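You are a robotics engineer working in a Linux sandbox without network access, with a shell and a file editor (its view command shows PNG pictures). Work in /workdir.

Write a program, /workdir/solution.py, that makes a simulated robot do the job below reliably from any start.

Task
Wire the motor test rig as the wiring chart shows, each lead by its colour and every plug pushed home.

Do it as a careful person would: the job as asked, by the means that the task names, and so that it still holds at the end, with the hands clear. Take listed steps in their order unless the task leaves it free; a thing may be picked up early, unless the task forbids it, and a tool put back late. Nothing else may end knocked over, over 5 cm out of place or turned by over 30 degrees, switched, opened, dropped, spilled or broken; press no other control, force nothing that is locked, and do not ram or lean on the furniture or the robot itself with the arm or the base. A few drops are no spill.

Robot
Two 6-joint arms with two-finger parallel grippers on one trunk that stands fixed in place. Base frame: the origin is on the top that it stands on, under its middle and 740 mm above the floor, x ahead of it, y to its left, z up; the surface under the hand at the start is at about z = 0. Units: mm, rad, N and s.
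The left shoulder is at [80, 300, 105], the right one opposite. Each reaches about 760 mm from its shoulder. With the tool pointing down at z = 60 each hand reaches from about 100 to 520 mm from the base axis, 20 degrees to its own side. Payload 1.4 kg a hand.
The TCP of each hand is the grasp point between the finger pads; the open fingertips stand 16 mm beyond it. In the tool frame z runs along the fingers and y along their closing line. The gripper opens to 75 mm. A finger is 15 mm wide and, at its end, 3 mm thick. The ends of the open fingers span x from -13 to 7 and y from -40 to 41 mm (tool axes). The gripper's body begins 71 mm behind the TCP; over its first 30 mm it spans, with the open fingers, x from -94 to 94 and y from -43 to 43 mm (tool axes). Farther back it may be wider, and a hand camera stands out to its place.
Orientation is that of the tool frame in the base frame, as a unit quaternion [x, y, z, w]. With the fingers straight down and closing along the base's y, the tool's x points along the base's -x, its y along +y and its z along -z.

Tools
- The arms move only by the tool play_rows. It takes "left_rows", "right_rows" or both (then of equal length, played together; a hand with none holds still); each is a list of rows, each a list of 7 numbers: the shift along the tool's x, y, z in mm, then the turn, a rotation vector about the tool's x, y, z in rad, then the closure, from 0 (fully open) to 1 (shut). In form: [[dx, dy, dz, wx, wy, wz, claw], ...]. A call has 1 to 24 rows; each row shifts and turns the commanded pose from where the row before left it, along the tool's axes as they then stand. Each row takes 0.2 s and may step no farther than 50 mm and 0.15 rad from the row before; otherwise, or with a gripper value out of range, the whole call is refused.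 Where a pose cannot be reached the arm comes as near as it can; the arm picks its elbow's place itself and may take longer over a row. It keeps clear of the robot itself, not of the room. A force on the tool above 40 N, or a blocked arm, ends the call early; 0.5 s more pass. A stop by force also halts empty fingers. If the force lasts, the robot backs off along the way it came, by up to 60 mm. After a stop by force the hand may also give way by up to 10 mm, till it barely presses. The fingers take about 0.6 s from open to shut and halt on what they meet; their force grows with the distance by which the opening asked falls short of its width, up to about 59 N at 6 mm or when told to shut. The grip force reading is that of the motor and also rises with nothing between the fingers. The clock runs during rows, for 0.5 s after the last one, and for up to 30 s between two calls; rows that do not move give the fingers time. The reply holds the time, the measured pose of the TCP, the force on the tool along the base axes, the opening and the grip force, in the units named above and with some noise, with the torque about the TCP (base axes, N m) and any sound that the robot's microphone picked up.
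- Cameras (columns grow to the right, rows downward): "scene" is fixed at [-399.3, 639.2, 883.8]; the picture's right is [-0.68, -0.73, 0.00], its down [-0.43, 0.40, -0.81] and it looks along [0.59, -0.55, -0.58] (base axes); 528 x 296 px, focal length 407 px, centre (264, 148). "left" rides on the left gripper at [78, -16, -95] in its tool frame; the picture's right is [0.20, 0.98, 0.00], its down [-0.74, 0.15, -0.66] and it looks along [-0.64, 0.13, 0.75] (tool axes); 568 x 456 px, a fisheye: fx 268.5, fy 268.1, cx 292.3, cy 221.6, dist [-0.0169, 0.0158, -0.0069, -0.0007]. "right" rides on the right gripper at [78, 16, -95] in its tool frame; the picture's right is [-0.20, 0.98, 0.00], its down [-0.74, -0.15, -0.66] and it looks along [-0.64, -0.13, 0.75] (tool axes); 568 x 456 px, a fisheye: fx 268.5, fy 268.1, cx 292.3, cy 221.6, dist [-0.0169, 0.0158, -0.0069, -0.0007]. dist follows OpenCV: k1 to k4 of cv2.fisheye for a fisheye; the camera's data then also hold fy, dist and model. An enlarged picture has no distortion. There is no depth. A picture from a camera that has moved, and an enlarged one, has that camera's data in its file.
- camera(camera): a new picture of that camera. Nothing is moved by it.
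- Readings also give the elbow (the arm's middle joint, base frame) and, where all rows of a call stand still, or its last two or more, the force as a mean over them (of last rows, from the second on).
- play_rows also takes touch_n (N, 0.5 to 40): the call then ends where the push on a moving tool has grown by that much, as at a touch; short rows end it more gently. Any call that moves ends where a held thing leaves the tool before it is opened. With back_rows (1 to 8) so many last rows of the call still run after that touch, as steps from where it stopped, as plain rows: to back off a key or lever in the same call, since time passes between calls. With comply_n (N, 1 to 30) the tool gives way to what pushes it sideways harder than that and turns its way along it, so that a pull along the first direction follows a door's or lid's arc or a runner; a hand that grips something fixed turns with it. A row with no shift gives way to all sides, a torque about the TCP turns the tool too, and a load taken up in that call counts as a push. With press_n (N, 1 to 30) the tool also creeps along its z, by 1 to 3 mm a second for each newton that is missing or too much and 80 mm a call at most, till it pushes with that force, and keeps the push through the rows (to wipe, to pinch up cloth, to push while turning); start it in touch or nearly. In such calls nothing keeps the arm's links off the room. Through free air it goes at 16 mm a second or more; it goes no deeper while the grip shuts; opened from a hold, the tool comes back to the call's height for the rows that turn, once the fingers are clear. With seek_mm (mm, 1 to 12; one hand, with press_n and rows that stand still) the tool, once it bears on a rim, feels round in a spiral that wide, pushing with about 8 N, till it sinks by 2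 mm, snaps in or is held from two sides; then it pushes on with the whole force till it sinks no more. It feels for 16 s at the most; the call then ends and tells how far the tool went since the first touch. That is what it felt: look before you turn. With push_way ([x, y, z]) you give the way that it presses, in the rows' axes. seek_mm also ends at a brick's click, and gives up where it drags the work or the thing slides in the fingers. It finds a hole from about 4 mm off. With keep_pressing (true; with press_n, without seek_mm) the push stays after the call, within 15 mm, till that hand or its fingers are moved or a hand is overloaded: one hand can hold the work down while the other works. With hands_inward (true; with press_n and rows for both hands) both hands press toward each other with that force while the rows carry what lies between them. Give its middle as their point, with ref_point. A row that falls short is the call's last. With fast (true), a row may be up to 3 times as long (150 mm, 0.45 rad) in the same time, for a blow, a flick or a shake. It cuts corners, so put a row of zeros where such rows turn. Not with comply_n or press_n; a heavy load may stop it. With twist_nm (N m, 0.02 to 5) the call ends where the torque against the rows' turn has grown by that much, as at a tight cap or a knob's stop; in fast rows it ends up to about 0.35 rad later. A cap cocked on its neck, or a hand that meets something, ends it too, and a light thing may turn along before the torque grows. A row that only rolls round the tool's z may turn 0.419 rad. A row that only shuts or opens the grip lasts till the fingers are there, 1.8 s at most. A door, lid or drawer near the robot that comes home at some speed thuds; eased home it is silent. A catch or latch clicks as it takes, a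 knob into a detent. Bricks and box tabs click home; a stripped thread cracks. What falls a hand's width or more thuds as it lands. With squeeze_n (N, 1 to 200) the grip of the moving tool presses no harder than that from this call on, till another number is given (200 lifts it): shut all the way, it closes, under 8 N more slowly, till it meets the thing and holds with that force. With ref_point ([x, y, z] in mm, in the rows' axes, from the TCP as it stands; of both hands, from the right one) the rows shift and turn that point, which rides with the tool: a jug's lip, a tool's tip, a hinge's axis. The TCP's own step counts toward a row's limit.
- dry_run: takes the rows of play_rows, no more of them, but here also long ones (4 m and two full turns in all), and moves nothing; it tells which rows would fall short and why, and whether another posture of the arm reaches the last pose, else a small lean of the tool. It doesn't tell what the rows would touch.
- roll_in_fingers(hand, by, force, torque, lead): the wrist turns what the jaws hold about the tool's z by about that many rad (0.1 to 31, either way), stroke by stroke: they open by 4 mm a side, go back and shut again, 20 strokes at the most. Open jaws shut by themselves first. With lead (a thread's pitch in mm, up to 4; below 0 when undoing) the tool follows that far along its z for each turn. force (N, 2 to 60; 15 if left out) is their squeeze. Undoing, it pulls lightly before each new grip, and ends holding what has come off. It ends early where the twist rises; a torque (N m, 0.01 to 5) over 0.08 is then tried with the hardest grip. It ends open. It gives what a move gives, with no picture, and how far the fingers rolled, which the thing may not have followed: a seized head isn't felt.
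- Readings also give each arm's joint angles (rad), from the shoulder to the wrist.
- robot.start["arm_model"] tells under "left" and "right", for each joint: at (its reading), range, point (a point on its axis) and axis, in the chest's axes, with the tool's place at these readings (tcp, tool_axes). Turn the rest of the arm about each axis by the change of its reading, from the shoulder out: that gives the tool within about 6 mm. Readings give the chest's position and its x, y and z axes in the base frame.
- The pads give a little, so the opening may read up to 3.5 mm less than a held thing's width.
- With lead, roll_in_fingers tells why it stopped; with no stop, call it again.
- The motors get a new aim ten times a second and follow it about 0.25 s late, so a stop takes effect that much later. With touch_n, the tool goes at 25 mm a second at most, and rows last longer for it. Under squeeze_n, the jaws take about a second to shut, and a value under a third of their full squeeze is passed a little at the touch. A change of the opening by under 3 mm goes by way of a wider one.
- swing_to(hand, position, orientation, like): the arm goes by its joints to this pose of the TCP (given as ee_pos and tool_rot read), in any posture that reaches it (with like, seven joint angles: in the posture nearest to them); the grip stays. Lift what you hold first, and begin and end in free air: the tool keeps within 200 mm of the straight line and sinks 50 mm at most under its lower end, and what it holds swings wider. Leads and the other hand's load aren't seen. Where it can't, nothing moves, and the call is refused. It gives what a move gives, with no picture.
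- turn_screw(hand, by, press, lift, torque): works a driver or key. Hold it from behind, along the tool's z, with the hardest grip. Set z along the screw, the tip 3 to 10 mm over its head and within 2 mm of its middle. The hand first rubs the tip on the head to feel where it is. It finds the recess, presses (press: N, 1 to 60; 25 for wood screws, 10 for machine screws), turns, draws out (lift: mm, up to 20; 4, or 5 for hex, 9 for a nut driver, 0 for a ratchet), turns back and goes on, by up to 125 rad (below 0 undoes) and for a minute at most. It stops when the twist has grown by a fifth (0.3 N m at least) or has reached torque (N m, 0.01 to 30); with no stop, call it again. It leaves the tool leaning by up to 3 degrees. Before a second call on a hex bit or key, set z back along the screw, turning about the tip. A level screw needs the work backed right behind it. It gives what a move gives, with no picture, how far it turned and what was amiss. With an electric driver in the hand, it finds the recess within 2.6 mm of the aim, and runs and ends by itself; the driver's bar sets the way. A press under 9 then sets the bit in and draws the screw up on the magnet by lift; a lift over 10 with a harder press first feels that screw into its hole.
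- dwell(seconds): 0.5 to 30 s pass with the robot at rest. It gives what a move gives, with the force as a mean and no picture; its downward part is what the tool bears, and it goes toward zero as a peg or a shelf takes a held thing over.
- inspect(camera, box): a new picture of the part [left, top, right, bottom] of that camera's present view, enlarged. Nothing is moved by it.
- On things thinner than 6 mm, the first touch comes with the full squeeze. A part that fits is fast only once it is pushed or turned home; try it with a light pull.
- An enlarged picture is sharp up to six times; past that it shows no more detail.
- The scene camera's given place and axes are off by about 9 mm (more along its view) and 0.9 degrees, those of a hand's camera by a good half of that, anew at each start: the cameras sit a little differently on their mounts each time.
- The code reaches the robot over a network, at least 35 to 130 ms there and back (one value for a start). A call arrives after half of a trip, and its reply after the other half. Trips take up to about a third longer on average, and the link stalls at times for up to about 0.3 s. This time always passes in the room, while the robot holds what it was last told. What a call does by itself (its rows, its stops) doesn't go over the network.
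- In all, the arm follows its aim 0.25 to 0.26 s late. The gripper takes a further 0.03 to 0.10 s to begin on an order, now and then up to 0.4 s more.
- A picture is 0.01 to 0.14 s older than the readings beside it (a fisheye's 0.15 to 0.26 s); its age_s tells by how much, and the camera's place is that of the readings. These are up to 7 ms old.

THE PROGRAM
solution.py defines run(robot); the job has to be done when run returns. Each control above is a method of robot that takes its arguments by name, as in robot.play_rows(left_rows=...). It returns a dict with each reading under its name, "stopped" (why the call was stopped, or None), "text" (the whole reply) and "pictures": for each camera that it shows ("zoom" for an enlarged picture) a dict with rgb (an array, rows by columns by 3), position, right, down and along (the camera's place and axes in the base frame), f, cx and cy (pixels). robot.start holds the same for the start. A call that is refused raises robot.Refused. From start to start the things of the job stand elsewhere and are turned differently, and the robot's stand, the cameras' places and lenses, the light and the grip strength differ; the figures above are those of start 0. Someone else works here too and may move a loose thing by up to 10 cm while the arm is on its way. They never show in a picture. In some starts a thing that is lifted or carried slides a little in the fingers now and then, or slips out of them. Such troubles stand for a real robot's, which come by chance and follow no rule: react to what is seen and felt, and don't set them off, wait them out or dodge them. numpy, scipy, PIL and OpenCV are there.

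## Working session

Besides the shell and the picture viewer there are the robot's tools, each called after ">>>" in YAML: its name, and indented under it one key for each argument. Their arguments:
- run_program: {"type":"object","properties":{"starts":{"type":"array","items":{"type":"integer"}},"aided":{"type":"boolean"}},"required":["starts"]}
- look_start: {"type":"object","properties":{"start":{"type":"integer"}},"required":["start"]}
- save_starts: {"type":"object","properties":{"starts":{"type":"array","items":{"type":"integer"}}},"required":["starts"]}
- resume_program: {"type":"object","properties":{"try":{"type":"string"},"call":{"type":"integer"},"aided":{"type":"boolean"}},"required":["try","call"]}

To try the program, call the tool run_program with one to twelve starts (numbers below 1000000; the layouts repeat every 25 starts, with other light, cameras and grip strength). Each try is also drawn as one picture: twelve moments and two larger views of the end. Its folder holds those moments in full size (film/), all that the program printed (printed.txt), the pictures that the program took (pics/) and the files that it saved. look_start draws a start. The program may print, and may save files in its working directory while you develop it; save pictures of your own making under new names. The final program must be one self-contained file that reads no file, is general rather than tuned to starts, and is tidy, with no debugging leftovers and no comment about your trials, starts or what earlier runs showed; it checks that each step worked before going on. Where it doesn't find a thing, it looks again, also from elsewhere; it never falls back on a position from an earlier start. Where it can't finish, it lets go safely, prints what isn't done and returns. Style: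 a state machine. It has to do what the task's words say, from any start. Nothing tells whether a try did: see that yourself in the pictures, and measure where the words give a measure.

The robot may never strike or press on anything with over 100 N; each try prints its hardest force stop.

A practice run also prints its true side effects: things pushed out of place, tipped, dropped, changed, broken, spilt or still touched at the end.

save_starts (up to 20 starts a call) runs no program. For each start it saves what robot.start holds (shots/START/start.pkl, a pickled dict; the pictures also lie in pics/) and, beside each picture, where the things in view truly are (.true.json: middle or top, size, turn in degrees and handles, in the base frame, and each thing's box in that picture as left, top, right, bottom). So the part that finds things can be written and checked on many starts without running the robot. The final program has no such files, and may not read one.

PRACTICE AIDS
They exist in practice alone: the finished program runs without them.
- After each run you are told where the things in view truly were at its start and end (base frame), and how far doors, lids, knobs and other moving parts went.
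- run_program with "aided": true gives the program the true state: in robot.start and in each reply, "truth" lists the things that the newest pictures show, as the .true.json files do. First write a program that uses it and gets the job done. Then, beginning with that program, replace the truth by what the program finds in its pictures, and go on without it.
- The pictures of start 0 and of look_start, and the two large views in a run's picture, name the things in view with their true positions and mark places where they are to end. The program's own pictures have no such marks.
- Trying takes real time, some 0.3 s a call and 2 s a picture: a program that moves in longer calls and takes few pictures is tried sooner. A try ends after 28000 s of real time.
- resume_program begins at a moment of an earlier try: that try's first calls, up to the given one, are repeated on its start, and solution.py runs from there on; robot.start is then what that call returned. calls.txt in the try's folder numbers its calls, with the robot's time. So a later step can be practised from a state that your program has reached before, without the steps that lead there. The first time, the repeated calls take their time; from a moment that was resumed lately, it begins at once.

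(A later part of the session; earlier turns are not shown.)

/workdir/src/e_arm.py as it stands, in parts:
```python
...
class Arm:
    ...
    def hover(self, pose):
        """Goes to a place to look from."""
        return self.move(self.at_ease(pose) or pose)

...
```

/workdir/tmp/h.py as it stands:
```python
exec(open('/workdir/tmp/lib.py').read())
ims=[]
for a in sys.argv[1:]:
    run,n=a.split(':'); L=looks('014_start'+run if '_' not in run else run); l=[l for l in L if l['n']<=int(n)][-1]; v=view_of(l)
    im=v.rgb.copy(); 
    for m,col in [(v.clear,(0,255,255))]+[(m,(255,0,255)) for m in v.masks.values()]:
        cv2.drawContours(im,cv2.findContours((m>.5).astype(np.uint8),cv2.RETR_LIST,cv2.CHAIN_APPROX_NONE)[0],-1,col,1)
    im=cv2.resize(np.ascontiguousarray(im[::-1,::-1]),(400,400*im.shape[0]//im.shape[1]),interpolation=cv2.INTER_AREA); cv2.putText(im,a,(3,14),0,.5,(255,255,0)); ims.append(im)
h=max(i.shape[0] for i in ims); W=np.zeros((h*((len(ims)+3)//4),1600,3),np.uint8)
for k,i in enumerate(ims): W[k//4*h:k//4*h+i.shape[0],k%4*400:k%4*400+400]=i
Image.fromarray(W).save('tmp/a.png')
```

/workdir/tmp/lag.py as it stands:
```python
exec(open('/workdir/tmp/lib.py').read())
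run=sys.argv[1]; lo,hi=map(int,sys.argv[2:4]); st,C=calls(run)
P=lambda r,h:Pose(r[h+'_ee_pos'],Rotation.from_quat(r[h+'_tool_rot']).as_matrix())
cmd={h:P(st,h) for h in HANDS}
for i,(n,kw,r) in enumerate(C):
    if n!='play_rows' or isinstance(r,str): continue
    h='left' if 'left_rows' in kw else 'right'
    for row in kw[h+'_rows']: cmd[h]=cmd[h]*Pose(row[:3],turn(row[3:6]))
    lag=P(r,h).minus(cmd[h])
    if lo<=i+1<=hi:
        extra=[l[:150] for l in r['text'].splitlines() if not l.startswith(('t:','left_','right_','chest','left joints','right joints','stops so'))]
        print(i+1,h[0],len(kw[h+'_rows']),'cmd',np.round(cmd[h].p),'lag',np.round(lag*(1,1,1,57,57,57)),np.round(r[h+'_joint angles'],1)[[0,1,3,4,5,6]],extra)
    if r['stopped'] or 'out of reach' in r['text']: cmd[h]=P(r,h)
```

View /workdir/tmp/a.png

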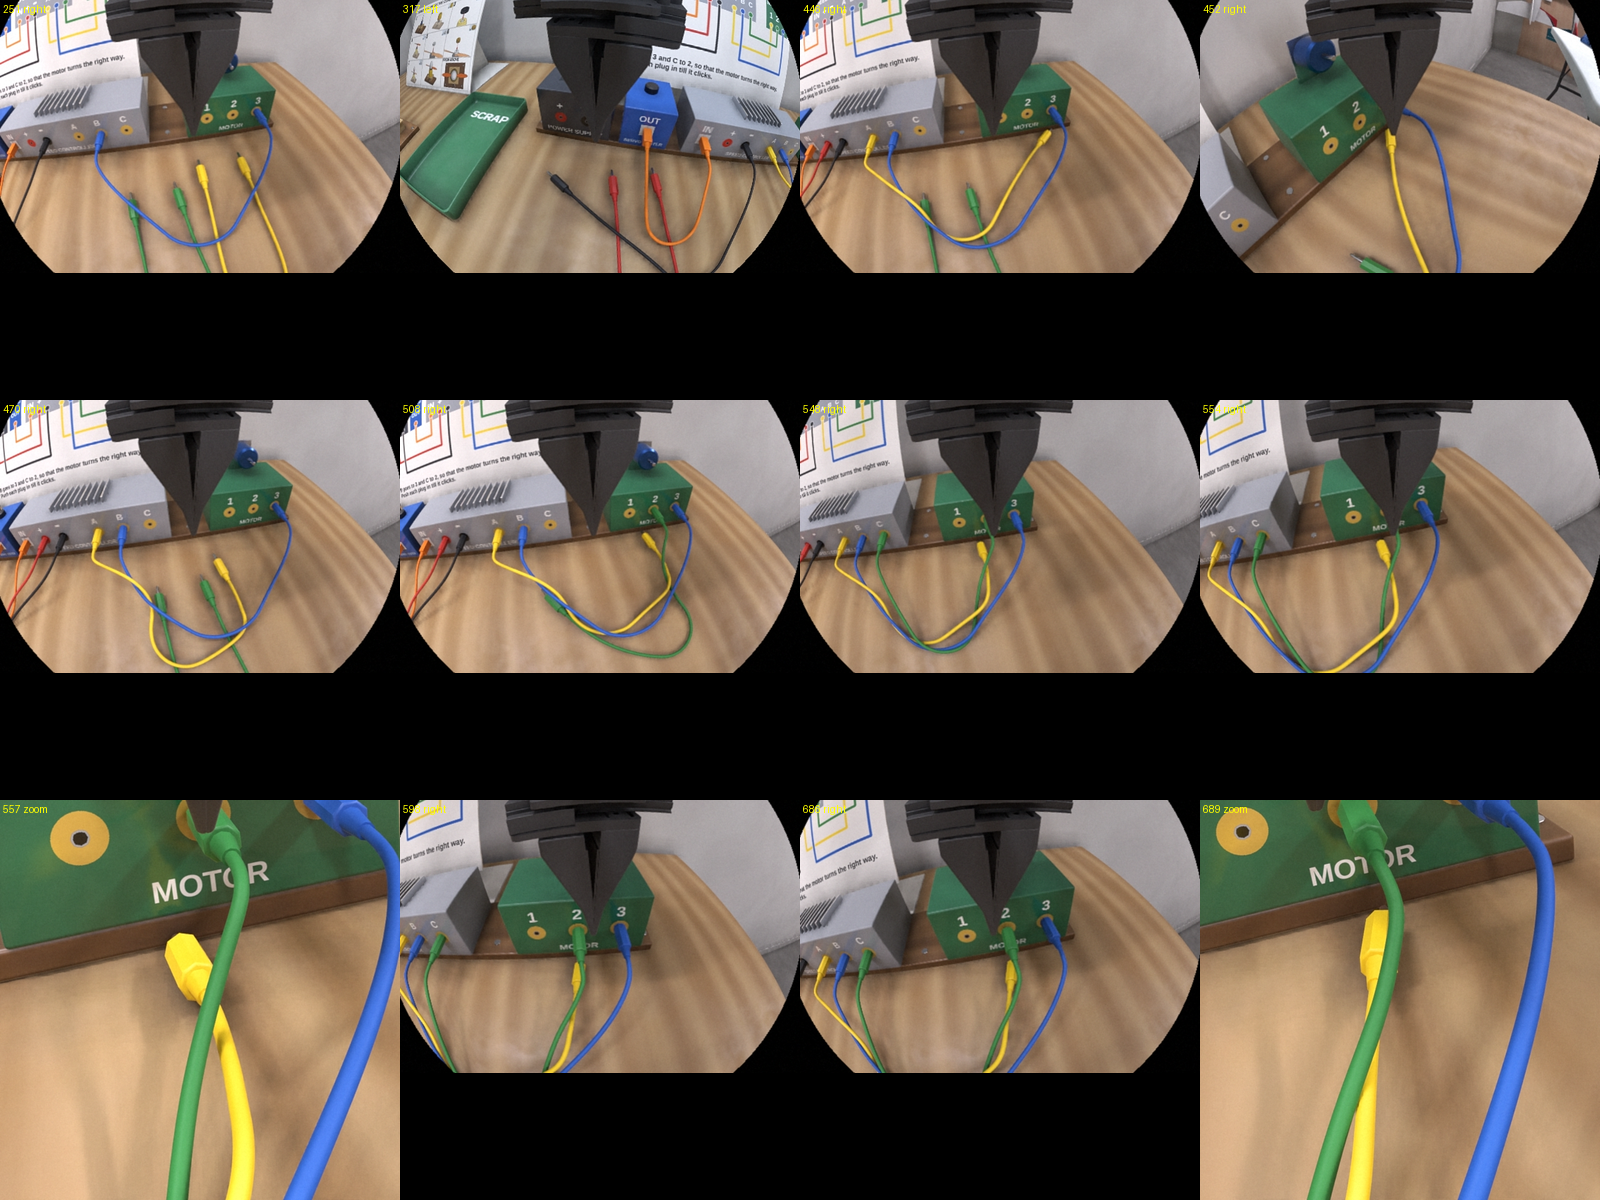

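```bash
cd /workdir && cat > tmp/second.py <<'E'
import re,glob,pickle,sys,numpy as np
J={"supply +":0,"supply -":40,"tester OUT":127.5,"controller IN":218,"controller +":266,"controller -":306,"controller A":372,"controller B":412,"controller C":452,"motor 1":570,"motor 2":610,"motor 3":650}
rows=[]
for f in sorted(glob.glob('runs/01[45]_start*/notes.txt')):
    seen={}; done={}; pend=None; hover=None
    for l in open(f):
        w=l.split()
        if len(w)<5 or not w[0].isdigit(): continue
        if w[3]=='seen':
            hits=[tuple(map(float,m)) for m in re.findall(r'\((\d\.\d+), array\(\[ *(-?\d+)\., *(-?\d+)\., *(-?\d+)\.\]\), (-?\d+), (-?\d+)\)',l)]
            hits=[h for h in hits if h[0]>0.5]
            if pend and pend[0]==w[4] and hits:
                rows.append((f.split('/')[1],*pend,hits[0][1:])); pend=None
            if hits: seen[w[4]]=hits
        if w[3]=='hover': hover=[float(x) for x in re.findall(r'-?\d+\.?\d*',' '.join(w[4:]))][:4]
        if w[3:5]==['STATE','approach']: pend=None
        if w[3:5]==['STATE','release']:
            c=w[5]; j=' '.join(w[6:8])
            if c not in done and len(seen.get(c,[]))>=2:
                o=max(seen[c][:2],key=lambda h:np.hypot(h[1]-hover[0],h[2]-hover[1]))
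                pend=(c,j,hover,o[1:])
            done[c]=1
pickle.dump(rows,open('tmp/second.pkl','wb'))
for r,c,j,h,o,a in sorted(rows,key=lambda r:(r[2],r[3][0])):
    print(r[2:].replace('_start',':'),c[:3],j[0]+j[-2:],f"1st({h[0]:.0f},{h[1]:.0f},h{h[3]:.0f}) d({-h[0]:.0f},{-J[j]-h[1]:.0f}) 2nd({o[0]:.0f},{o[1]:.0f},h{o[3]:.0f}) -> ({a[0]:.0f},{a[1]:.0f},h{a[3]:.0f}) d({a[0]-o[0]:.0f},{a[1]-o[1]:.0f},{a[3]-o[3]:.0f})")
E
python3 tmp/second.py
```

```text
4:11 red c + 1st(-115,-166,h33) d(115,-100) 2nd(-148,-115,h33) -> (-148,-115,h34) d(0,0,1)
5:11 red c + 1st(-115,-166,h33) d(115,-100) 2nd(-148,-116,h34) -> (-148,-115,h34) d(0,1,0)
4:8 red c + 1st(-113,-152,h-25) d(113,-114) 2nd(-88,-98,h-25) -> (-85,-87,h39) d(3,11,64)
5:8 red c + 1st(-113,-152,h-25) d(113,-114) 2nd(-88,-98,h-25) -> (-85,-88,h32) d(3,10,57)
5:5 red c + 1st(-110,-194,h-20) d(110,-72) 2nd(-89,-137,h-20) -> (-87,-131,h20) d(2,6,40)
4:5 red c + 1st(-110,-194,h-20) d(110,-72) 2nd(-89,-137,h-20) -> (-87,-130,h20) d(2,7,40)
4:3 red c + 1st(-82,-167,h3) d(82,-99) 2nd(-85,-106,h4) -> (-84,-106,h4) d(1,0,0)
5:3 red c + 1st(-82,-167,h3) d(82,-99) 2nd(-85,-106,h3) -> (-83,-105,h27) d(2,1,24)
5:7 red c + 1st(-77,-155,h33) d(77,-111) 2nd(-109,-104,h33) -> (-110,-103,h42) d(-1,1,9)
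4:7 red c + 1st(-77,-155,h33) d(77,-111) 2nd(-109,-104,h33) -> (-110,-103,h42) d(-1,1,9)
4:9 red c + 1st(-47,-148,h14) d(47,-118) 2nd(-61,-90,h13) -> (-61,-87,h30) d(0,3,17)
5:9 red c + 1st(-47,-148,h14) d(47,-118) 2nd(-61,-90,h14) -> (-50,-79,h21) d(11,11,7)
5:6 red c + 1st(-43,-189,h-13) d(43,-77) 2nd(-30,-131,h-13) -> (-28,-129,h1) d(2,2,14)
5:2 red c + 1st(-40,-204,h-6) d(40,-62) 2nd(-34,-144,h-6) -> (-33,-141,h12) d(1,3,18)
4:2 red c + 1st(-40,-204,h-6) d(40,-62) 2nd(-34,-144,h-6) -> (-33,-142,h7) d(1,2,13)
5:0 red c + 1st(-38,-168,h-18) d(38,-98) 2nd(-18,-111,h-18) -> (-17,-110,h-15) d(1,1,3)
4:0 red c + 1st(-38,-168,h-18) d(38,-98) 2nd(-18,-111,h-17) -> (-20,-112,h-19) d(-2,-1,-2)
5:10 red c + 1st(-27,-153,h8) d(27,-113) 2nd(-35,-94,h8) -> (-31,-93,h3) d(4,1,-5)
5:5 bla c - 1st(-146,-76,h-36) d(146,-230) 2nd(-112,-27,h-36) -> (-114,-22,h67) d(-2,5,103)
5:6 bla c - 1st(-91,-66,h-12) d(91,-240) 2nd(-79,-6,h-11) -> (-88,-12,h60) d(-9,-6,71)
5:8 bla c - 1st(-68,-52,h-11) d(68,-254) 2nd(-56,7,h-9) -> (-78,-22,h54) d(-22,-29,63)
4:9 bla c - 1st(-58,-46,h0) d(58,-260) 2nd(-58,15,h1) -> (-72,-12,h63) d(-14,-27,62)
4:11 bla c - 1st(-12,-93,h9) d(12,-213) 2nd(-51,-70,h-5) -> (-14,-46,h36) d(37,24,41)
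5:11 yel c A 1st(-109,-564,h23) d(109,192) 2nd(-86,-619,h23) -> (-106,-590,h-56) d(-20,29,-79)
5:5 yel c A 1st(-84,-594,h4) d(84,222) 2nd(-78,-655,h3) -> (-106,-615,h-64) d(-28,40,-67)
4:5 yel c A 1st(-84,-594,h4) d(84,222) 2nd(-79,-655,h4) -> (-98,-619,h-66) d(-19,36,-70)
5:7 yel c A 1st(-82,-575,h-31) d(82,203) 2nd(-104,-627,h-27) -> (-109,-627,h-51) d(-5,0,-24)
4:0 yel c A 1st(-79,-602,h-6) d(79,230) 2nd(-77,-656,h-8) -> (-112,-634,h-68) d(-35,22,-60)
5:0 yel c A 1st(-78,-603,h-6) d(78,231) 2nd(-77,-656,h-8) -> (-158,-598,h-64) d(-81,58,-56)
5:4 yel c A 1st(-73,-580,h-3) d(73,208) 2nd(-77,-641,h-3) -> (-53,-631,h-52) d(24,10,-49)
5:9 yel c A 1st(-54,-548,h0) d(54,176) 2nd(-54,-608,h0) -> (-11,-645,h-50) d(43,-37,-50)
5:8 yel c A 1st(-52,-559,h24) d(52,187) 2nd(-31,-616,h21) -> (-14,-643,h-45) d(17,-27,-66)
5:2 yel c A 1st(-50,-591,h15) d(50,219) 2nd(-35,-650,h15) -> (-77,-603,h-55) d(-42,47,-70)
4:2 yel c A 1st(-50,-591,h15) d(50,219) 2nd(-35,-649,h15) -> (-64,-615,h-55) d(-29,34,-70)
5:10 yel c A 1st(-27,-612,h5) d(27,240) 2nd(-22,-672,h5) -> (-65,-561,h-25) d(-43,111,-30)
4:6 yel c A 1st(-23,-553,h-11) d(23,181) 2nd(-34,-612,h-10) -> (-40,-611,h-49) d(-6,1,-39)
5:6 yel c A 1st(-23,-553,h-11) d(23,181) 2nd(-34,-612,h-10) -> (-54,-595,h-46) d(-20,17,-36)
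5:1 yel c A 1st(-13,-551,h-2) d(13,179) 2nd(-13,-611,h-1) -> (-34,-601,h-39) d(-21,10,-38)
5:3 blu c B 1st(-112,-77,h28) d(112,-335) 2nd(-25,-281,h-57) -> (-20,-317,h4) d(5,-36,61)
4:10 blu c B 1st(-93,-331,h-1) d(93,-81) 2nd(-94,-391,h-1) -> (-40,-398,h27) d(54,-7,28)
4:11 blu c B 1st(-81,-351,h-11) d(81,-61) 2nd(-92,-411,h-11) -> (-36,-433,h7) d(56,-22,18)
4:0 blu c B 1st(-77,-351,h-22) d(77,-61) 2nd(-86,-410,h-19) -> (-27,-423,h15) d(59,-13,34)
5:0 blu c B 1st(-73,-354,h-23) d(73,-58) 2nd(-86,-410,h-19) -> (-27,-407,h28) d(59,3,47)
4:2 blu c B 1st(-38,-361,h-6) d(38,-51) 2nd(-57,-496,h-25) -> (-58,-495,h-14) d(-1,1,11)
5:4 blu c B 1st(-25,-334,h21) d(25,-78) 2nd(-55,-521,h-6) -> (-55,-523,h-8) d(0,-2,-2)
4:7 blu c B 1st(-18,-315,h-20) d(18,-97) 2nd(-42,-371,h-16) -> (-43,-362,h51) d(-1,9,67)
5:7 blu c B 1st(-17,-316,h-21) d(17,-96) 2nd(-42,-371,h-16) -> (-40,-363,h49) d(2,8,65)
5:8 gre c C 1st(-120,-441,h-16) d(120,-11) 2nd(-141,-499,h-23) -> (-109,-565,h-52) d(32,-66,-29)
4:8 gre c C 1st(-120,-441,h-16) d(120,-11) 2nd(-141,-498,h-23) -> (-136,-547,h-63) d(5,-49,-40)
4:9 gre c C 1st(-92,-452,h8) d(92,-0) 2nd(-84,-511,h8) -> (-74,-534,h-32) d(10,-23,-40)
4:1 gre c C 1st(-85,-478,h9) d(85,26) 2nd(-87,-526,h16) -> (-80,-537,h5) d(7,-11,-11)
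4:2 gre c C 1st(-70,-473,h-12) d(70,21) 2nd(-82,-532,h-12) -> (-81,-538,h-27) d(1,-6,-15)
5:2 gre c C 1st(-70,-472,h-11) d(70,20) 2nd(-82,-532,h-12) -> (-81,-538,h-27) d(1,-6,-15)
5:5 gre c C 1st(-64,-488,h10) d(64,36) 2nd(-54,-547,h10) -> (-53,-552,h-19) d(1,-5,-29)
4:5 gre c C 1st(-64,-488,h10) d(64,36) 2nd(-54,-547,h11) -> (-53,-552,h-18) d(1,-5,-29)
4:10 gre c C 1st(-56,-439,h-15) d(56,-13) 2nd(-72,-497,h-15) -> (-47,-518,h-15) d(25,-21,0)
5:10 gre c C 1st(-56,-439,h-15) d(56,-13) 2nd(-72,-498,h-16) -> (-48,-520,h-16) d(24,-22,0)
4:6 gre c C 1st(-42,-454,h0) d(42,2) 2nd(-42,-514,h0) -> (-39,-515,h7) d(3,-1,7)
5:6 gre c C 1st(-42,-454,h0) d(42,2) 2nd(-42,-515,h0) -> (-42,-515,h0) d(0,0,0)
4:11 gre c C 1st(-35,-467,h-12) d(35,15) 2nd(-47,-526,h-12) -> (-47,-527,h-11) d(0,-1,1)
5:11 gre c C 1st(-23,-475,h-30) d(23,23) 2nd(-46,-529,h-24) -> (-49,-527,h-21) d(-3,2,3)
4:7 ora cIN 1st(-127,-275,h-57) d(127,57) 2nd(-56,-100,h2) -> (-62,-105,h19) d(-6,-5,17)
4:9 ora cIN 1st(-102,-247,h-20) d(102,29) 2nd(-92,-210,h22) -> (-116,-149,h117) d(-24,61,95)
4:5 ora cIN 1st(-84,-301,h-44) d(84,83) 2nd(-53,-131,h3) -> (-48,-128,h22) d(5,3,19)
4:10 ora cIN 1st(-77,-266,h-35) d(77,48) 2nd(-58,-131,h1) -> (-54,-125,h25) d(4,6,24)
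4:8 ora cIN 1st(-72,-260,h-20) d(72,42) 2nd(-60,-171,h-1) -> (-37,-153,h12) d(23,18,13)
5:1 ora cIN 1st(-63,-320,h-35) d(63,102) 2nd(-56,-159,h14) -> (-43,-137,h21) d(13,22,7)
5:3 yel m 1 1st(-134,-627,h-10) d(134,57) 2nd(-123,-568,h-10) -> (-113,-508,h46) d(10,60,56)
4:3 yel m 1 1st(-134,-627,h-10) d(134,57) 2nd(-124,-568,h-10) -> (-31,-541,h-8) d(93,27,2)
4:11 yel m 1 1st(-97,-595,h-56) d(97,25) 2nd(-55,-338,h11) -> (-61,-338,h33) d(-6,0,22)
5:4 gre m 2 1st(-137,-509,h-36) d(137,-101) 2nd(-101,-460,h-36) -> (-97,-450,h50) d(4,10,86)
5:9 gre m 2 1st(-84,-511,h7) d(84,-99) 2nd(-92,-452,h6) -> (-91,-438,h36) d(1,14,30)
5:1 gre m 2 1st(-57,-421,h3) d(57,-189) 2nd(-134,-428,h-154) -> (-92,-418,h79) d(42,10,233)
5:3 gre m 2 1st(-55,-433,h2) d(55,-177) 2nd(-57,-372,h2) -> (-87,-404,h55) d(-30,-32,53)
4:3 gre m 2 1st(-55,-433,h2) d(55,-177) 2nd(-57,-372,h2) -> (-74,-392,h55) d(-17,-20,53)
5:0 gre m 2 1st(-49,-530,h-22) d(49,-80) 2nd(-40,-491,h-32) -> (-9,-498,h-33) d(31,-7,-1)
4:7 gre m 2 1st(-20,-510,h-2) d(20,-100) 2nd(-17,-449,h1) -> (-18,-448,h19) d(-1,1,18)
5:7 gre m 2 1st(-20,-510,h-2) d(20,-100) 2nd(-17,-449,h1) -> (-19,-449,h18) d(-2,0,17)
5:10 blu m 3 1st(-94,-391,h-1) d(94,-259) 2nd(-93,-331,h-1) -> (-127,-365,h68) d(-34,-34,69)
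5:11 blu m 3 1st(-94,-410,h-11) d(94,-240) 2nd(-81,-351,h-10) -> (-112,-310,h89) d(-31,41,99)
5:1 blu m 3 1st(-77,-393,h16) d(77,-257) 2nd(-95,-358,h15) -> (-114,-382,h66) d(-19,-24,51)
4:1 blu m 3 1st(-76,-414,h22) d(76,-236) 2nd(-96,-357,h24) -> (-101,-356,h58) d(-5,1,34)
4:5 blu m 3 1st(-46,-394,h7) d(46,-256) 2nd(-53,-334,h7) -> (-48,-381,h51) d(5,-47,44)
5:5 blu m 3 1st(-46,-395,h7) d(46,-255) 2nd(-53,-335,h7) -> (-78,-483,h86) d(-25,-148,79)
5:9 blu m 3 1st(-37,-414,h1) d(37,-236) 2nd(-38,-353,h1) -> (-64,-379,h49) d(-26,-26,48)
4:9 blu m 3 1st(-37,-414,h1) d(37,-236) 2nd(-38,-354,h1) -> (-52,-364,h55) d(-14,-10,54)
5:8 blu m 3 1st(-24,-386,h12) d(24,-264) 2nd(-34,-326,h12) -> (-64,-356,h55) d(-30,-30,43)
4:8 blu m 3 1st(-24,-386,h12) d(24,-264) 2nd(-34,-326,h12) -> (-59,-354,h57) d(-25,-28,45)
5:6 blu m 3 1st(-14,-395,h16) d(14,-255) 2nd(-30,-338,h16) -> (-18,-450,h9) d(12,-112,-7)
5:4 red s + 1st(-116,-115,h-4) d(116,115) 2nd(-120,-175,h-4) -> (-121,-175,h-3) d(-1,0,1)
5:1 red s + 1st(-57,-83,h18) d(57,83) 2nd(-59,-146,h-18) -> (-92,-131,h-70) d(-33,15,-52)
4:1 red s + 1st(-57,-83,h18) d(57,83) 2nd(-59,-146,h-18) -> (-97,-133,h-72) d(-38,13,-54)
4:10 red s + 1st(-35,-94,h8) d(35,94) 2nd(-27,-154,h8) -> (-26,-156,h-17) d(1,-2,-25)
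4:10 bla s - 1st(-117,-49,h-25) d(117,9) 2nd(-124,-81,h-14) -> (-122,-82,h-2) d(2,-1,12)
4:1 bla s - 1st(-107,43,h0) d(107,-83) 2nd(-91,-42,h4) -> (-40,-62,h11) d(51,-20,7)
5:0 bla s - 1st(-100,34,h27) d(100,-74) 2nd(-90,-69,h32) -> (-98,-37,h-126) d(-8,32,-158)
4:0 bla s - 1st(-100,35,h25) d(100,-75) 2nd(-94,-54,h42) -> (-77,-85,h28) d(17,-31,-14)
4:2 bla s - 1st(-86,29,h-7) d(86,-69) 2nd(-95,-29,h-6) -> (-31,-26,h33) d(64,3,39)
5:2 bla s - 1st(-86,29,h-7) d(86,-69) 2nd(-94,-29,h-4) -> (-29,-10,h44) d(65,19,48)
5:1 bla s - 1st(-80,40,h0) d(80,-80) 2nd(-93,-44,h-6) -> (-38,-61,h12) d(55,-17,18)
4:6 bla s - 1st(-77,-3,h9) d(77,-37) 2nd(-86,-71,h-1) -> (-53,-95,h-10) d(33,-24,-9)
5:7 bla s - 1st(-51,-2,h19) d(51,-38) 2nd(-30,-60,h16) -> (-33,-58,h26) d(-3,2,10)
4:7 bla s - 1st(-51,-3,h19) d(51,-37) 2nd(-30,-60,h16) -> (-31,-59,h23) d(-1,1,7)
5:4 bla s - 1st(-24,30,h32) d(24,-70) 2nd(-126,-251,h-44) -> (-128,-250,h-49) d(-2,1,-5)
5:11 bla s - 1st(-22,-34,h10) d(22,-6) 2nd(-10,-93,h9) -> (-12,-89,h27) d(-2,4,18)
4:3 bla s - 1st(-18,-47,h5) d(18,7) 2nd(-11,-107,h4) -> (-10,-105,h6) d(1,2,2)
5:3 bla s - 1st(-18,-47,h4) d(18,7) 2nd(-12,-107,h2) -> (-13,-105,h6) d(-1,2,4)
5:6 ora tUT 1st(-140,-135,h58) d(140,7) 2nd(-77,-230,h10) -> (-50,-247,h-22) d(27,-17,-32)
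5:8 ora tUT 1st(-120,-203,h24) d(120,76) 2nd(-128,-343,h-11) -> (-137,-284,h-74) d(-9,59,-63)
4:2 ora tUT 1st(-108,-251,h13) d(108,123) 2nd(-130,-369,h-15) -> (-137,-302,h-78) d(-7,67,-63)
5:2 ora tUT 1st(-106,-251,h12) d(106,124) 2nd(-129,-363,h-12) -> (-151,-334,h-82) d(-22,29,-70)
5:7 ora tUT 1st(-98,-241,h4) d(98,113) 2nd(-90,-300,h5) -> (-107,-291,h-37) d(-17,9,-42)
5:3 ora tUT 1st(-92,-242,h-10) d(92,115) 2nd(-104,-302,h-11) -> (-103,-299,h-68) d(1,3,-57)
5:9 ora tUT 1st(-68,-239,h8) d(68,112) 2nd(-61,-300,h7) -> (-97,-262,h-53) d(-36,38,-60)
4:3 ora tUT 1st(-60,-114,h25) d(60,-13) 2nd(-104,-302,h-13) -> (-102,-299,h-65) d(2,3,-52)
4:1 ora tUT 1st(-59,-169,h2) d(59,42) 2nd(-53,-221,h3) -> (-28,-232,h-20) d(25,-11,-23)
5:10 ora tUT 1st(-58,-225,h-5) d(58,98) 2nd(-64,-286,h-6) -> (-97,-256,h-52) d(-33,30,-46)
4:0 ora tUT 1st(-57,-131,h1) d(57,4) 2nd(-137,-296,h-59) -> (-134,-291,h-75) d(3,5,-16)
5:5 ora tUT 1st(-55,-249,h-29) d(55,122) 2nd(-86,-301,h-30) -> (-110,-269,h-60) d(-24,32,-30)
5:4 ora tUT 1st(-45,-230,h-4) d(45,102) 2nd(-113,-328,h14) -> (-94,-256,h-50) d(19,72,-64)
5:11 ora tUT 1st(-29,-239,h-10) d(29,111) 2nd(-38,-299,h-11) -> (-38,-296,h-41) d(0,3,-30)
```

```bash
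cd /workdir && python3 tmp/h.py 015_start9:562 015_start9:584 015_start9:606 015_start9:650 015_start6:550 015_start6:572 015_start6:698 015_start6:720 015_start0:432 015_start0:437 015_start6:693 015_start6:567; sed -n '/^540 /,/^606 /p;/^688 /,/^732 /p' runs/015_start6/notes.txt | grep -E "hover|way|past|low|shut" | cut -c1-160; python3 tmp/lag.py 015_start9 557 567 | cut -c1-100
```

```text
540 718s l   way red supply + left 21.1 False False 14.9 
540 718s l   way red supply + right 21.1 False False 20.8 
540 718s l   way blue motor 3 right 11.0 True True 16.0 
540 718s l   way blue motor 3 left 29.0 False False 27.0 
540 718s l   way orange controller IN left 7.2 True True 14.0 
540 718s l   way orange controller IN right 7.2 True True 15.3 
545 729s l hover [ -51.23 -250.96    5.55] -28 -16 0.89 0.82 86 76 [ 0.6   0.73 -0.21] 
545 729s l way 5.1 True True [-10.38  -0.02  -4.51] 
545 729s l past [3.33 6.16 0.  ] out 15.454855197331796 
550 734s l low [ 0.59 -0.86  0.49] 0.07 3 18 err [-0.85  0.02 -6.56] 
554 740s l shut err [-3.32  6.64 -3.05] 0.0 
562 749s l   way red supply + left 25.5 False False 15.9 
562 749s l   way red supply + right 25.5 False False 21.8 
562 749s l   way blue motor 3 right 14.1 True True 16.5 
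562 749s l   way blue motor 3 left 31.2 False False 27.3 
562 749s l   way orange controller IN left 23.3 True False 21.3 
562 749s l   way orange controller IN right 23.3 True False 22.3 
567 761s l hover [ -12.79 -152.48    7.57] -9 -9 0.86 0.93 115 108 [ 0.43  3.55 -2.44] 
567 761s l way 15.1 False False [-50.    -0.46  -3.88] 
567 761s l past [ 7.87 -8.25  0.  ] out 45.62361206845205 
572 768s l low [-2.58  1.47 -0.56] 0.79 37 81 err [-3.84  4.53 -6.81] 
574 771s l shut err [-0.69 -0.44  1.02] 0.0 
582 780s l   way red supply + left 17.9 False False 15.8 
582 780s l   way red supply + right 17.9 False False 21.7 
582 780s l   way blue motor 3 right 14.8 True True 16.7 
582 780s l   way orange controller IN left 33.5 False False 23.2 
582 780s l   way orange controller IN right 33.5 False False 24.3 
587 793s l hover [ -12.25 -150.21    7.11] -15 -4 0.95 0.94 113 106 [ 0.94  2.92 -3.58] 
587 793s l way 15.1 False False [-50.43  -0.94  -3.9 ] 
587 793s l past [ 7.69 -8.42  0.  ] out 49.04521015926623 
592 800s l low [-2.15 -0.14 -0.03] 0.93 37 82 err [-1.03  3.83 -3.22] 
594 803s l shut err [-0.63 -0.49  0.48] 0.6 
688 932s r   way blue controller B right 17.7 False False 11.9 
688 932s r   way orange controller IN right 17.3 False False 20.3 
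688 932s r   way orange controller IN left 16.2 False False 21.2 
693 939s r hover [ -18.82 -449.65    5.6 ] 9 -1 0.99 0.87 75 84 [-0.39  0.7   0.07] 
693 939s r way 8.5 True True [-19.75  -0.    -4.7 ] 
693 939s r past [ -6.82 -14.27   0.  ] out 39.71109429310138 
698 945s r low [-2.09  2.14  0.64] 0.97 39 36 err [ 0.27 18.36 -6.39] 
702 952s r shut err [ 2.16 16.24 -0.66] 0.0 
710 961s r   way blue controller B right 18.7 False False 13.4 
710 961s r   way orange controller IN right 21.8 False False 21.4 
710 961s r   way orange controller IN left 20.7 False False 22.3 
715 970s r hover [ -22.8  -435.78    5.65] 15 -1 0.89 0.95 47 80 [0.31 0.77 0.13] 
715 970s r way 19.2 False False [-50.7    0.22  -3.94] 
715 970s r past [-2.8  12.69  0.  ] out 69.89330177855152 
720 976s r low [-1.6  -0.35  2.64] 0.93 51 22 err [-1.51 -8.49 -3.9 ] 
724 981s r shut err [-3.51  5.12 -1.15] 0.0 
558 r 8 cmd [ 381. -245.   46.] lag [-4. -1.  1. -0.  1. -0.] [ 0.2 -0.1  2.3  0.3  1.7  0.3] []
559 r 3 cmd [ 381. -246.   45.] lag [-4. -0.  0.  0.  0. -0.] [ 0.2 -0.1  2.3  0.3  1.7  0.3] []
560 r 4 cmd [ 382. -247.   34.] lag [-2. -1.  2.  1.  0. -0.] [ 0.2 -0.1  2.4  0.3  1.7  0.3] []
563 r 2 cmd [ 380. -247.   30.] lag [ 1. -0.  3.  1. -1. -0.] [ 0.2 -0.1  2.4  0.3  1.7  0.3] []
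564 r 2 cmd [ 377. -247.   29.] lag [ 3.  0.  4.  1. -1.  0.] [ 0.2 -0.1  2.4  0.3  1.7  0.3] []
565 r 2 cmd [ 374. -247.   29.] lag [ 5. -0.  5.  1. -2. -0.] [ 0.2 -0.1  2.4  0.3  1.7  0.3] []
566 r 3 cmd [ 374. -247.   29.] lag [-1. -1.  0.  0. -0. -0.] [ 0.2 -0.1  2.4  0.3  1.7  0.3] []
567 r 3 cmd [ 374. -247.   29.] lag [-1. -1.  1.  1. -0.  0.] [ 0.2 -0.1  2.4  0.3  1.7  0.3] []
```

View /workdir/tmp/a.png

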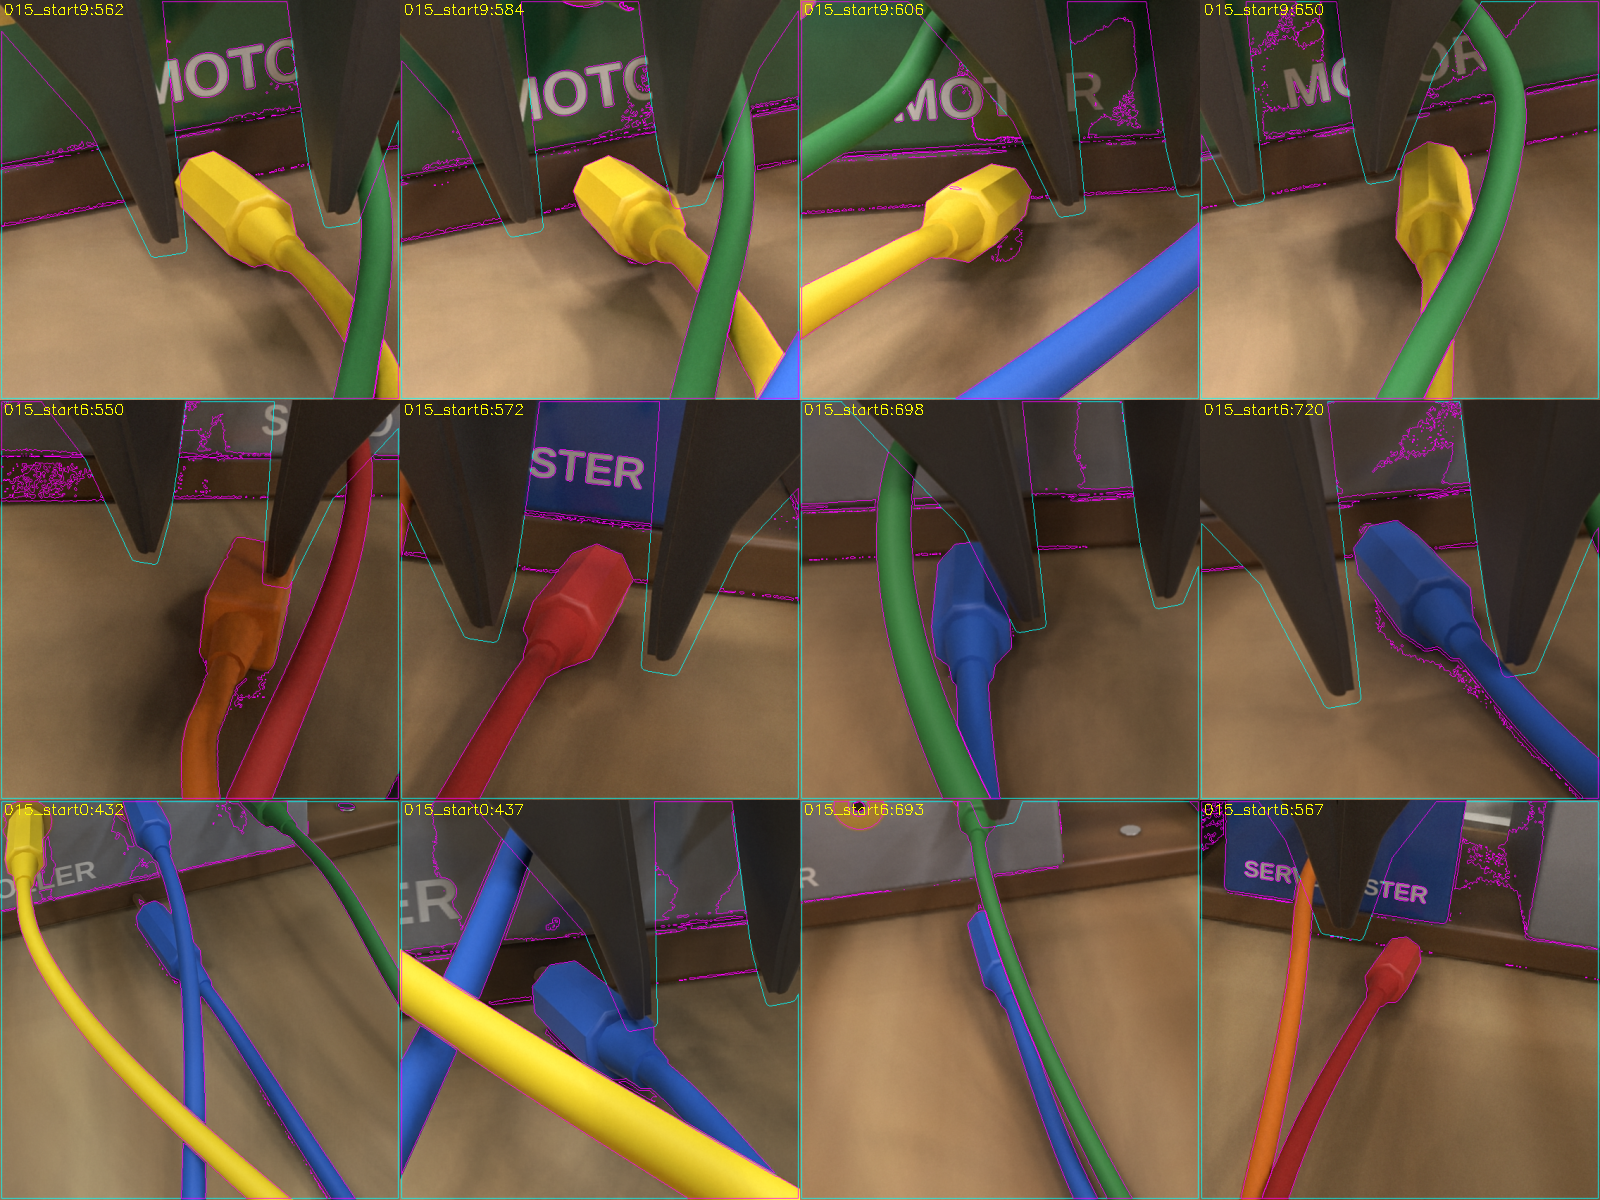

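```bash
cd /workdir && sed -n '/^531 /,/^656 /p' runs/015_start11/notes.txt | grep -vE "STATE|seen|way|option" | cut -c1-150 | head -70; for a in "4 345 367" "4 235 260" "8 70 95"; do set -- $a; awk -v a=$2 -v b=$3 '$1>=a && $1<=b' runs/015_start$1/notes.txt | grep -E "in hand|miss|push " | grep -v STATE | cut -c1-130; echo; done
```

```text
531 697s l over -190.0 [91, 80, 7] 
536 704s l hover [ -39.28 -200.24    6.02] -8 0 0.8 0.94 70 81 [0.24 1.22 0.04] 
536 704s l past [0. 0. 0.] out 0 
541 709s l low [ 1.47  0.32 -0.14] 0.71 42 59 err [ 2.18  0.55 -3.28] 
543 712s l shut err [-1.1   0.44 -0.07] 11.1 
547 717s l in hand [-0.19  0.    3.47 -0.   -4.99 -0.  ] 0.88 11.1 
550 720s l miss [5.26 0.56 0.06] [ 0.2  -0.43 -0.19] 
551 722s l push 2 short 6.6 [ 6.63  1.13  1.64 -0.37 -0.54  0.26] [-0.1, -1.7, 0.3] False 
552 724s l push 4 short 6.1 [ 6.15  0.96  0.57 -0.39 -0.4   0.38] [-3.2, 0.9, -1.6] False 
553 725s l push 7 short 5.2 [ 5.17  0.77  0.16 -0.25 -0.06  0.29] [-7.5, 1.6, -2.0] False 
554 727s l push 10 short 4.2 [ 4.19  0.79 -0.   -0.36 -0.06  0.27] [-10.8, 1.9, -1.1] False 
555 729s l push 13 short 3.2 [ 3.24  1.01 -0.03 -0.47 -0.05  0.24] [-9.5, 0.3, 1.7] False 
556 730s l push 16 short 2.3 [ 2.28  0.63 -0.11 -0.16 -0.06  0.44] [-13.7, -2.2, 2.5] False 
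557 732s l push 19 short 1.0 [ 0.97  0.74 -0.2  -0.39 -0.28  0.38] [-23.3, 3.1, -1.3] False 
558 734s l push 22 short 0.2 [ 0.16  0.75 -0.29 -0.24  0.19  0.31] [-17.6, -1.0, 2.0] False 
559 735s l pushed [13.37 -3.35  3.73 -1.32 -3.18  1.01] [-2.7, 1.2, -1.6] False STOP stopped in row 5 (left hand): the arm was blocked; the commanded 
563 739s l in hand [0. 0. 0. 0. 0. 0.] 0.88 10.9 
566 743s l miss [-3.83  4.69 -5.24] [ 0.77  2.35 -0.22] 
569 744s l miss [-3.77  1.83 -1.24] [ 0.36  0.9  -0.21] 
572 746s l miss [-1.94 -0.99  1.03] [-0.17  0.51  0.17] 
573 747s l miss [-1.39 -0.75 -1.74] [-0.18  0.18  0.15] 
574 748s l miss [ 1.27 -0.83  1.32] [ 0.14 -0.08 -0.24] 
576 750s l push 2 short 6.8 [ 6.77 -0.23  0.16 -0.3  -0.19  0.12] [-3.5, 0.8, 0.5] False 
577 752s l push 4 short 6.1 [ 6.06 -0.25  0.78 -0.41 -0.53  0.08] [-2.4, -0.5, -0.3] False 
578 753s l push 7 short 5.2 [ 5.24 -0.26  0.6  -0.41 -0.17  0.09] [-7.4, 1.5, -2.4] False 
579 755s l push 10 short 4.1 [ 4.14 -0.42  0.32 -0.42  0.05  0.21] [-4.6, -2.8, 2.2] False 
580 757s l push 13 short 3.0 [ 3.05 -0.2   0.05 -0.43 -0.06  0.2 ] [-6.5, -2.7, 3.1] False 
581 758s l push 16 short 1.8 [ 1.84 -0.2   0.23 -0.32 -0.18  0.23] [-11.4, -2.6, 2.2] False 
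582 760s l push 19 short 1.0 [ 0.95 -0.18  0.04 -0.21 -0.18  0.26] [-21.8, 2.7, -1.0] False 
583 762s l push 22 short 0.2 [ 0.22  0.21 -0.05 -0.32 -0.06  0.23] [-21.5, 2.7, -0.2] False 
584 764s l pushed [10.89 -3.1   3.41 -1.03 -2.6   0.92] [-1.2, 0.6, -1.4] False STOP stopped in row 5 (left hand): the arm was blocked; the commanded 
588 768s l in hand [-0.06  0.    0.6  -0.   -1.   -0.  ] 0.89 10.9 
591 771s l miss [-4.11  4.14 -5.87] [ 0.66  2.66 -0.61] 
594 772s l miss [-2.61  0.19 -0.37] [ 0.01  0.58 -0.16] 
595 774s l push 2 short 6.3 [ 6.32 -0.14  0.45  0.09 -0.35  0.41] [-4.6, 1.8, -0.8] False 
596 775s l push 4 short 5.9 [ 5.93  0.    0.97 -0.11 -0.46  0.25] [-0.6, -1.9, 1.0] False 
597 777s l push 7 short 4.9 [ 4.94  0.16  1.1   0.   -0.35  0.27] [-8.8, 3.0, -0.9] False 
598 778s l push 10 short 3.9 [ 3.91  0.1   0.49 -0.08 -0.21  0.14] [-7.4, 0.4, 0.7] False 
599 780s l push 13 short 2.7 [ 2.72 -0.11  0.09  0.03 -0.47  0.17] [-13.8, 1.7, -0.6] False 
600 782s l push 16 short 1.9 [ 1.92  0.08  0.12 -0.1  -0.46  0.25] [-17.8, 2.6, 0.7] False 
601 784s l push 19 short 0.8 [ 0.81  0.23  0.41  0.04 -0.33  0.18] [-22.9, 2.6, -0.4] False 
602 786s l push 22 short 0 [-0.42  0.49  0.11  0.01 -0.22  0.29] [-26.9, 4.6, -1.1] False 
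603 787s l pushed [15.23 -4.64  4.37 -0.85 -4.17  0.91] [-2.5, 1.8, -1.8] False STOP stopped in row 5 (left hand): the arm was blocked; the commanded 
607 791s l in hand [ 0.05  0.   -0.6   0.    1.    0.  ] 0.88 10.9 
610 794s l miss [-4.03  5.53 -5.82] [0.65 2.83 0.07] 
613 796s l miss [-4.19  1.52 -1.28] [ 0.6   1.12 -0.39] 
614 797s l miss [-3.78  0.3  -1.31] [ 0.23  0.52 -0.38] 
615 798s l miss [-0.77  0.25 -0.22] [-0.22  0.09 -0.03] 
616 799s l push 2 short 6.9 [ 6.86 -1.42  1.02 -0.36 -0.27  0.05] [-3.7, 0.9, -1.0] False 
617 801s l push 4 short 6.1 [ 6.06 -1.49  0.62 -0.17 -0.27  0.21] [2.0, -2.6, 0.1] False 
618 802s l push 7 short 5.6 [ 5.65 -1.36  0.45 -0.41 -0.15  0.27] [-1.9, -1.3, -0.3] False 
619 804s l push 10 short 4.7 [ 4.7  -1.82  0.5  -0.4   0.06  0.28] [-15.2, 4.0, -1.1] False 
620 806s l push 13 short 3.5 [ 3.46 -1.45  0.19 -0.32 -0.04  0.41] [-10.7, 0.8, 1.1] False 
621 807s l push 16 short 2.2 [ 2.19 -1.77 -0.25 -0.29 -0.03  0.29] [-13.6, -1.0, 0.6] False 
622 809s l push 19 short 1.4 [ 1.43 -1.56 -0.43 -0.07 -0.04  0.35] [-19.6, 2.3, 1.0] False 
623 811s l push 22 short 0.5 [ 0.52 -1.32 -0.81 -0.15  0.07  0.22] [-18.6, -1.1, 1.9] False 
624 812s l pushed [17.1  -6.44  3.76 -1.43 -4.1   1.08] [0.3, -0.3, -0.8] False STOP stopped in row 5 (left hand): the arm was blocked; the commanded 
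628 816s l in hand [ 0.19  0.   -2.    0.    4.99  0.  ] 0.86 10.9 
631 819s l miss [-4.45  4.76 -5.44] [ 0.72  2.46 -0.07] 
634 821s l miss [-4.58  2.7  -1.68] [ 0.84  1.09 -0.09] 
637 822s l miss [-3.7   1.17 -0.11] [0.17 0.73 0.02] 
638 824s l miss [-0.97 -0.53 -0.23] [-0.04  0.17 -0.18] 
639 825s l push 2 short 6.6 [ 6.55 -0.71 -0.23 -0.32 -0.18 -0.03] [-4.7, 1.8, -0.3] False 
640 826s l push 4 short 5.5 [ 5.45 -0.4  -0.13 -0.29 -0.19 -0.15] [-5.0, 1.9, 0.4] False 
641 828s l push 7 short 4.2 [ 4.22 -0.18 -0.51 -0.53  0.04 -0.09] [-5.9, 0.8, 1.1] False 
642 829s l push 10 short 1.9 [ 1.94  0.05 -1.08 -0.02  0.38 -0.17] [-7.3, -1.6, 0.2] False 
643 831s l push 13 short 0 [-2.62 -0.04 -1.35  0.07  0.65 -0.01] [-9.2, -0.5, 0.1] True 
644 832s l pushed [-3.53  0.06 -1.81 -0.19  0.76 -0.32] [-9.8, -1.2, 0.8] True 
650 840s l seated controller IN [-0.1  0.5] 0.82 74 
656 847s l over -97.78348840446989 [52, 30, 52] 
345 446s l push 16 short 0 [-0.24 -0.21 -0.41 -0.85 -0.05  0.36] [-16.2, 2.3, -1.1] False 
346 448s l push 19 short 0 [-1.14 -0.4  -0.59 -0.92  0.2   0.22] [-17.1, -1.0, 1.9] False 
347 449s l push 22 short 0 [-2.42 -1.09 -0.43 -0.78  0.55  0.14] [-23.6, 2.8, 0.0] False 
348 451s l push 26 short 0 [-3.13 -1.29 -1.01 -1.    0.77  0.08] [-21.9, -2.7, 1.6] False 
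353 457s l in hand [-0.03  0.    0.37 -0.   -1.   -0.  ] 0.9 10.9 
356 460s l miss [-6.36  5.1  -8.87] [ 1.3   3.3  -0.96] 
359 462s l miss [-3.98  1.17 -2.27] [ 0.5   1.06 -0.56] 
362 464s l miss [-0.84 -0.48  0.63] [-0.29  0.1  -0.02] 
363 465s l push 2 short 5.0 [ 4.98  0.07  0.81 -0.02 -0.4   0.28] [-5.1, 5.9, -1.0] False 
364 466s l push 4 short 2.7 [ 2.69 -0.42  0.53 -0.09 -0.05  0.14] [-1.3, -2.2, 3.2] False 
365 468s l push 7 short 1.1 [ 1.1  -0.87  0.23 -0.26 -0.16  0.33] [-10.0, 3.6, -0.7] False 
366 470s l push 10 short 0 [-0.68 -1.26  0.06 -0.28  0.16 -0.03] [-10.1, 3.4, -1.2] False 
367 471s l push 13 short 0 [-4.99 -1.51 -0.42 -0.29  1.24 -0.37] [-6.2, -4.9, 1.7] True 

235 296s r push 4 short 13.3 [13.26 -0.67  0.75  0.15 -0.49 -0.18] [-1.0, 0.3, 1.5] False 
236 298s r push 7 short 12.6 [12.57 -0.58  1.17  0.35 -0.38 -0.02] [-7.4, -0.4, -1.0] False 
237 300s r push 10 short 11.7 [11.65 -0.57  0.91  0.21 -0.02  0.06] [-11.2, -2.3, -0.4] False 
238 301s r push 13 short 10.5 [10.54  0.13  0.31  0.21 -0.13  0.06] [-11.7, 0.7, 1.7] False 
239 303s r push 16 short 9.8 [ 9.76  0.22  0.22  0.09 -0.02  0.03] [-12.8, 2.0, 2.3] False 
240 305s r push 19 short 8.6 [ 8.57  0.42 -0.25  0.45 -0.02  0.  ] [-18.1, 1.4, 4.0] False 
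244 313s r in hand [ 0.15  0.   -2.65  0.    4.99  0.  ] 0.76 9.8 
247 316s r miss [ 4.87 -2.21 -0.85] [ 0.12  0.23 -0.06] 
250 317s r miss [0.21 0.02 1.25] [ 0.21  0.26 -0.03] 
251 319s r miss [-1.3  -0.51 -0.93] [ 0.1  -0.1  -0.05] 
252 320s r miss [0.66 0.29 0.78] [-0.05  0.01  0.02] 
253 321s r miss [0.24 0.7  0.68] [-0.05  0.01  0.02] 
255 323s r push 2 short 11.7 [11.66  0.08 -0.64 -0.12  0.    0.24] [-3.3, 0.4, -0.8] False 
256 324s r push 4 short 9.5 [ 9.49  0.28 -1.14  0.08 -0.32 -0.05] [-4.4, -1.3, -1.7] False 
257 326s r push 7 short 5.7 [ 5.65  0.47 -1.24 -0.02  0.36  0.27] [-1.4, 1.0, -0.4] False 
258 328s r push 10 short 2.6 [ 2.58  0.76 -1.93  0.03  0.04  0.05] [-6.6, -0.2, 0.7] False 
259 329s r push 13 short 0 [-2.82  0.66 -2.03  0.26  0.73  0.47] [-8.0, 0.5, -1.8] True 

70 90s r miss [ 4.43 -1.64 -2.39] [-0.27 -0.    0.09] 
73 91s r miss [ 0.37 -0.    0.74] [-0.08  0.05 -0.09] 
74 93s r push 2 short 12.2 [12.24  1.06 -0.52 -0.11 -0.41  0.03] [-4.9, 1.0, 1.7] False 
75 94s r push 4 short 11.7 [11.66  1.13 -0.29 -0.08 -0.19 -0.08] [-7.2, 0.6, 4.0] False 
76 96s r push 7 short 11.3 [11.31  0.07 -0.41  0.14 -0.3  -0.01] [-6.7, -0.7, 7.2] False 
77 98s r push 10 short 9.9 [ 9.94  0.53 -1.3   0.   -0.31  0.06] [-12.6, -1.5, 4.6] False 
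78 99s r push 13 short 9.0 [ 9.    0.58 -1.69  0.25 -0.29  0.02] [-15.8, -1.4, 10.3] False 
79 101s r push 16 short 7.8 [ 7.83  1.28 -2.03  0.25 -0.29  0.01] [-24.5, -2.1, 8.8] False 
80 103s r push 19 short 6.9 [ 6.85  1.27 -2.35  0.11 -0.2   0.09] [-25.8, -2.1, 11.3] False 
84 111s r in hand [ 0.05  0.   -0.8   0.    2.    0.  ] 0.84 9.9 
87 114s r miss [ 3.34  0.56 -0.57] [ 0.06 -0.01  0.08] 
88 116s r miss [0.94 0.3  0.04] [ 0.06 -0.01  0.08] 
89 117s r push 2 short 11.6 [11.63  0.52  0.26  0.05 -0.25  0.07] [-4.4, 0.0, 0.5] False 
90 119s r push 4 short 11.3 [11.29 -0.26  0.07  0.08 -0.37 -0.39] [-2.3, -0.7, 3.4] False 
91 120s r push 7 short 10.0 [10.04 -0.04 -0.54  0.13 -0.12 -0.14] [-7.1, -1.1, 4.5] False 
92 122s r push 10 short 9.0 [ 9.02  0.88 -1.03  0.23 -0.1  -0.11] [-10.9, -0.7, 7.1] False 
93 124s r push 13 short 7.6 [ 7.63  0.91 -1.81  0.24 -0.11 -0.1 ] [-19.1, -0.7, 4.5] False 
94 126s r push 16 short 0 [-3.88 -0.08 -3.08  0.47  2.26  0.14] [-13.6, -1.6, -8.9] True 
```

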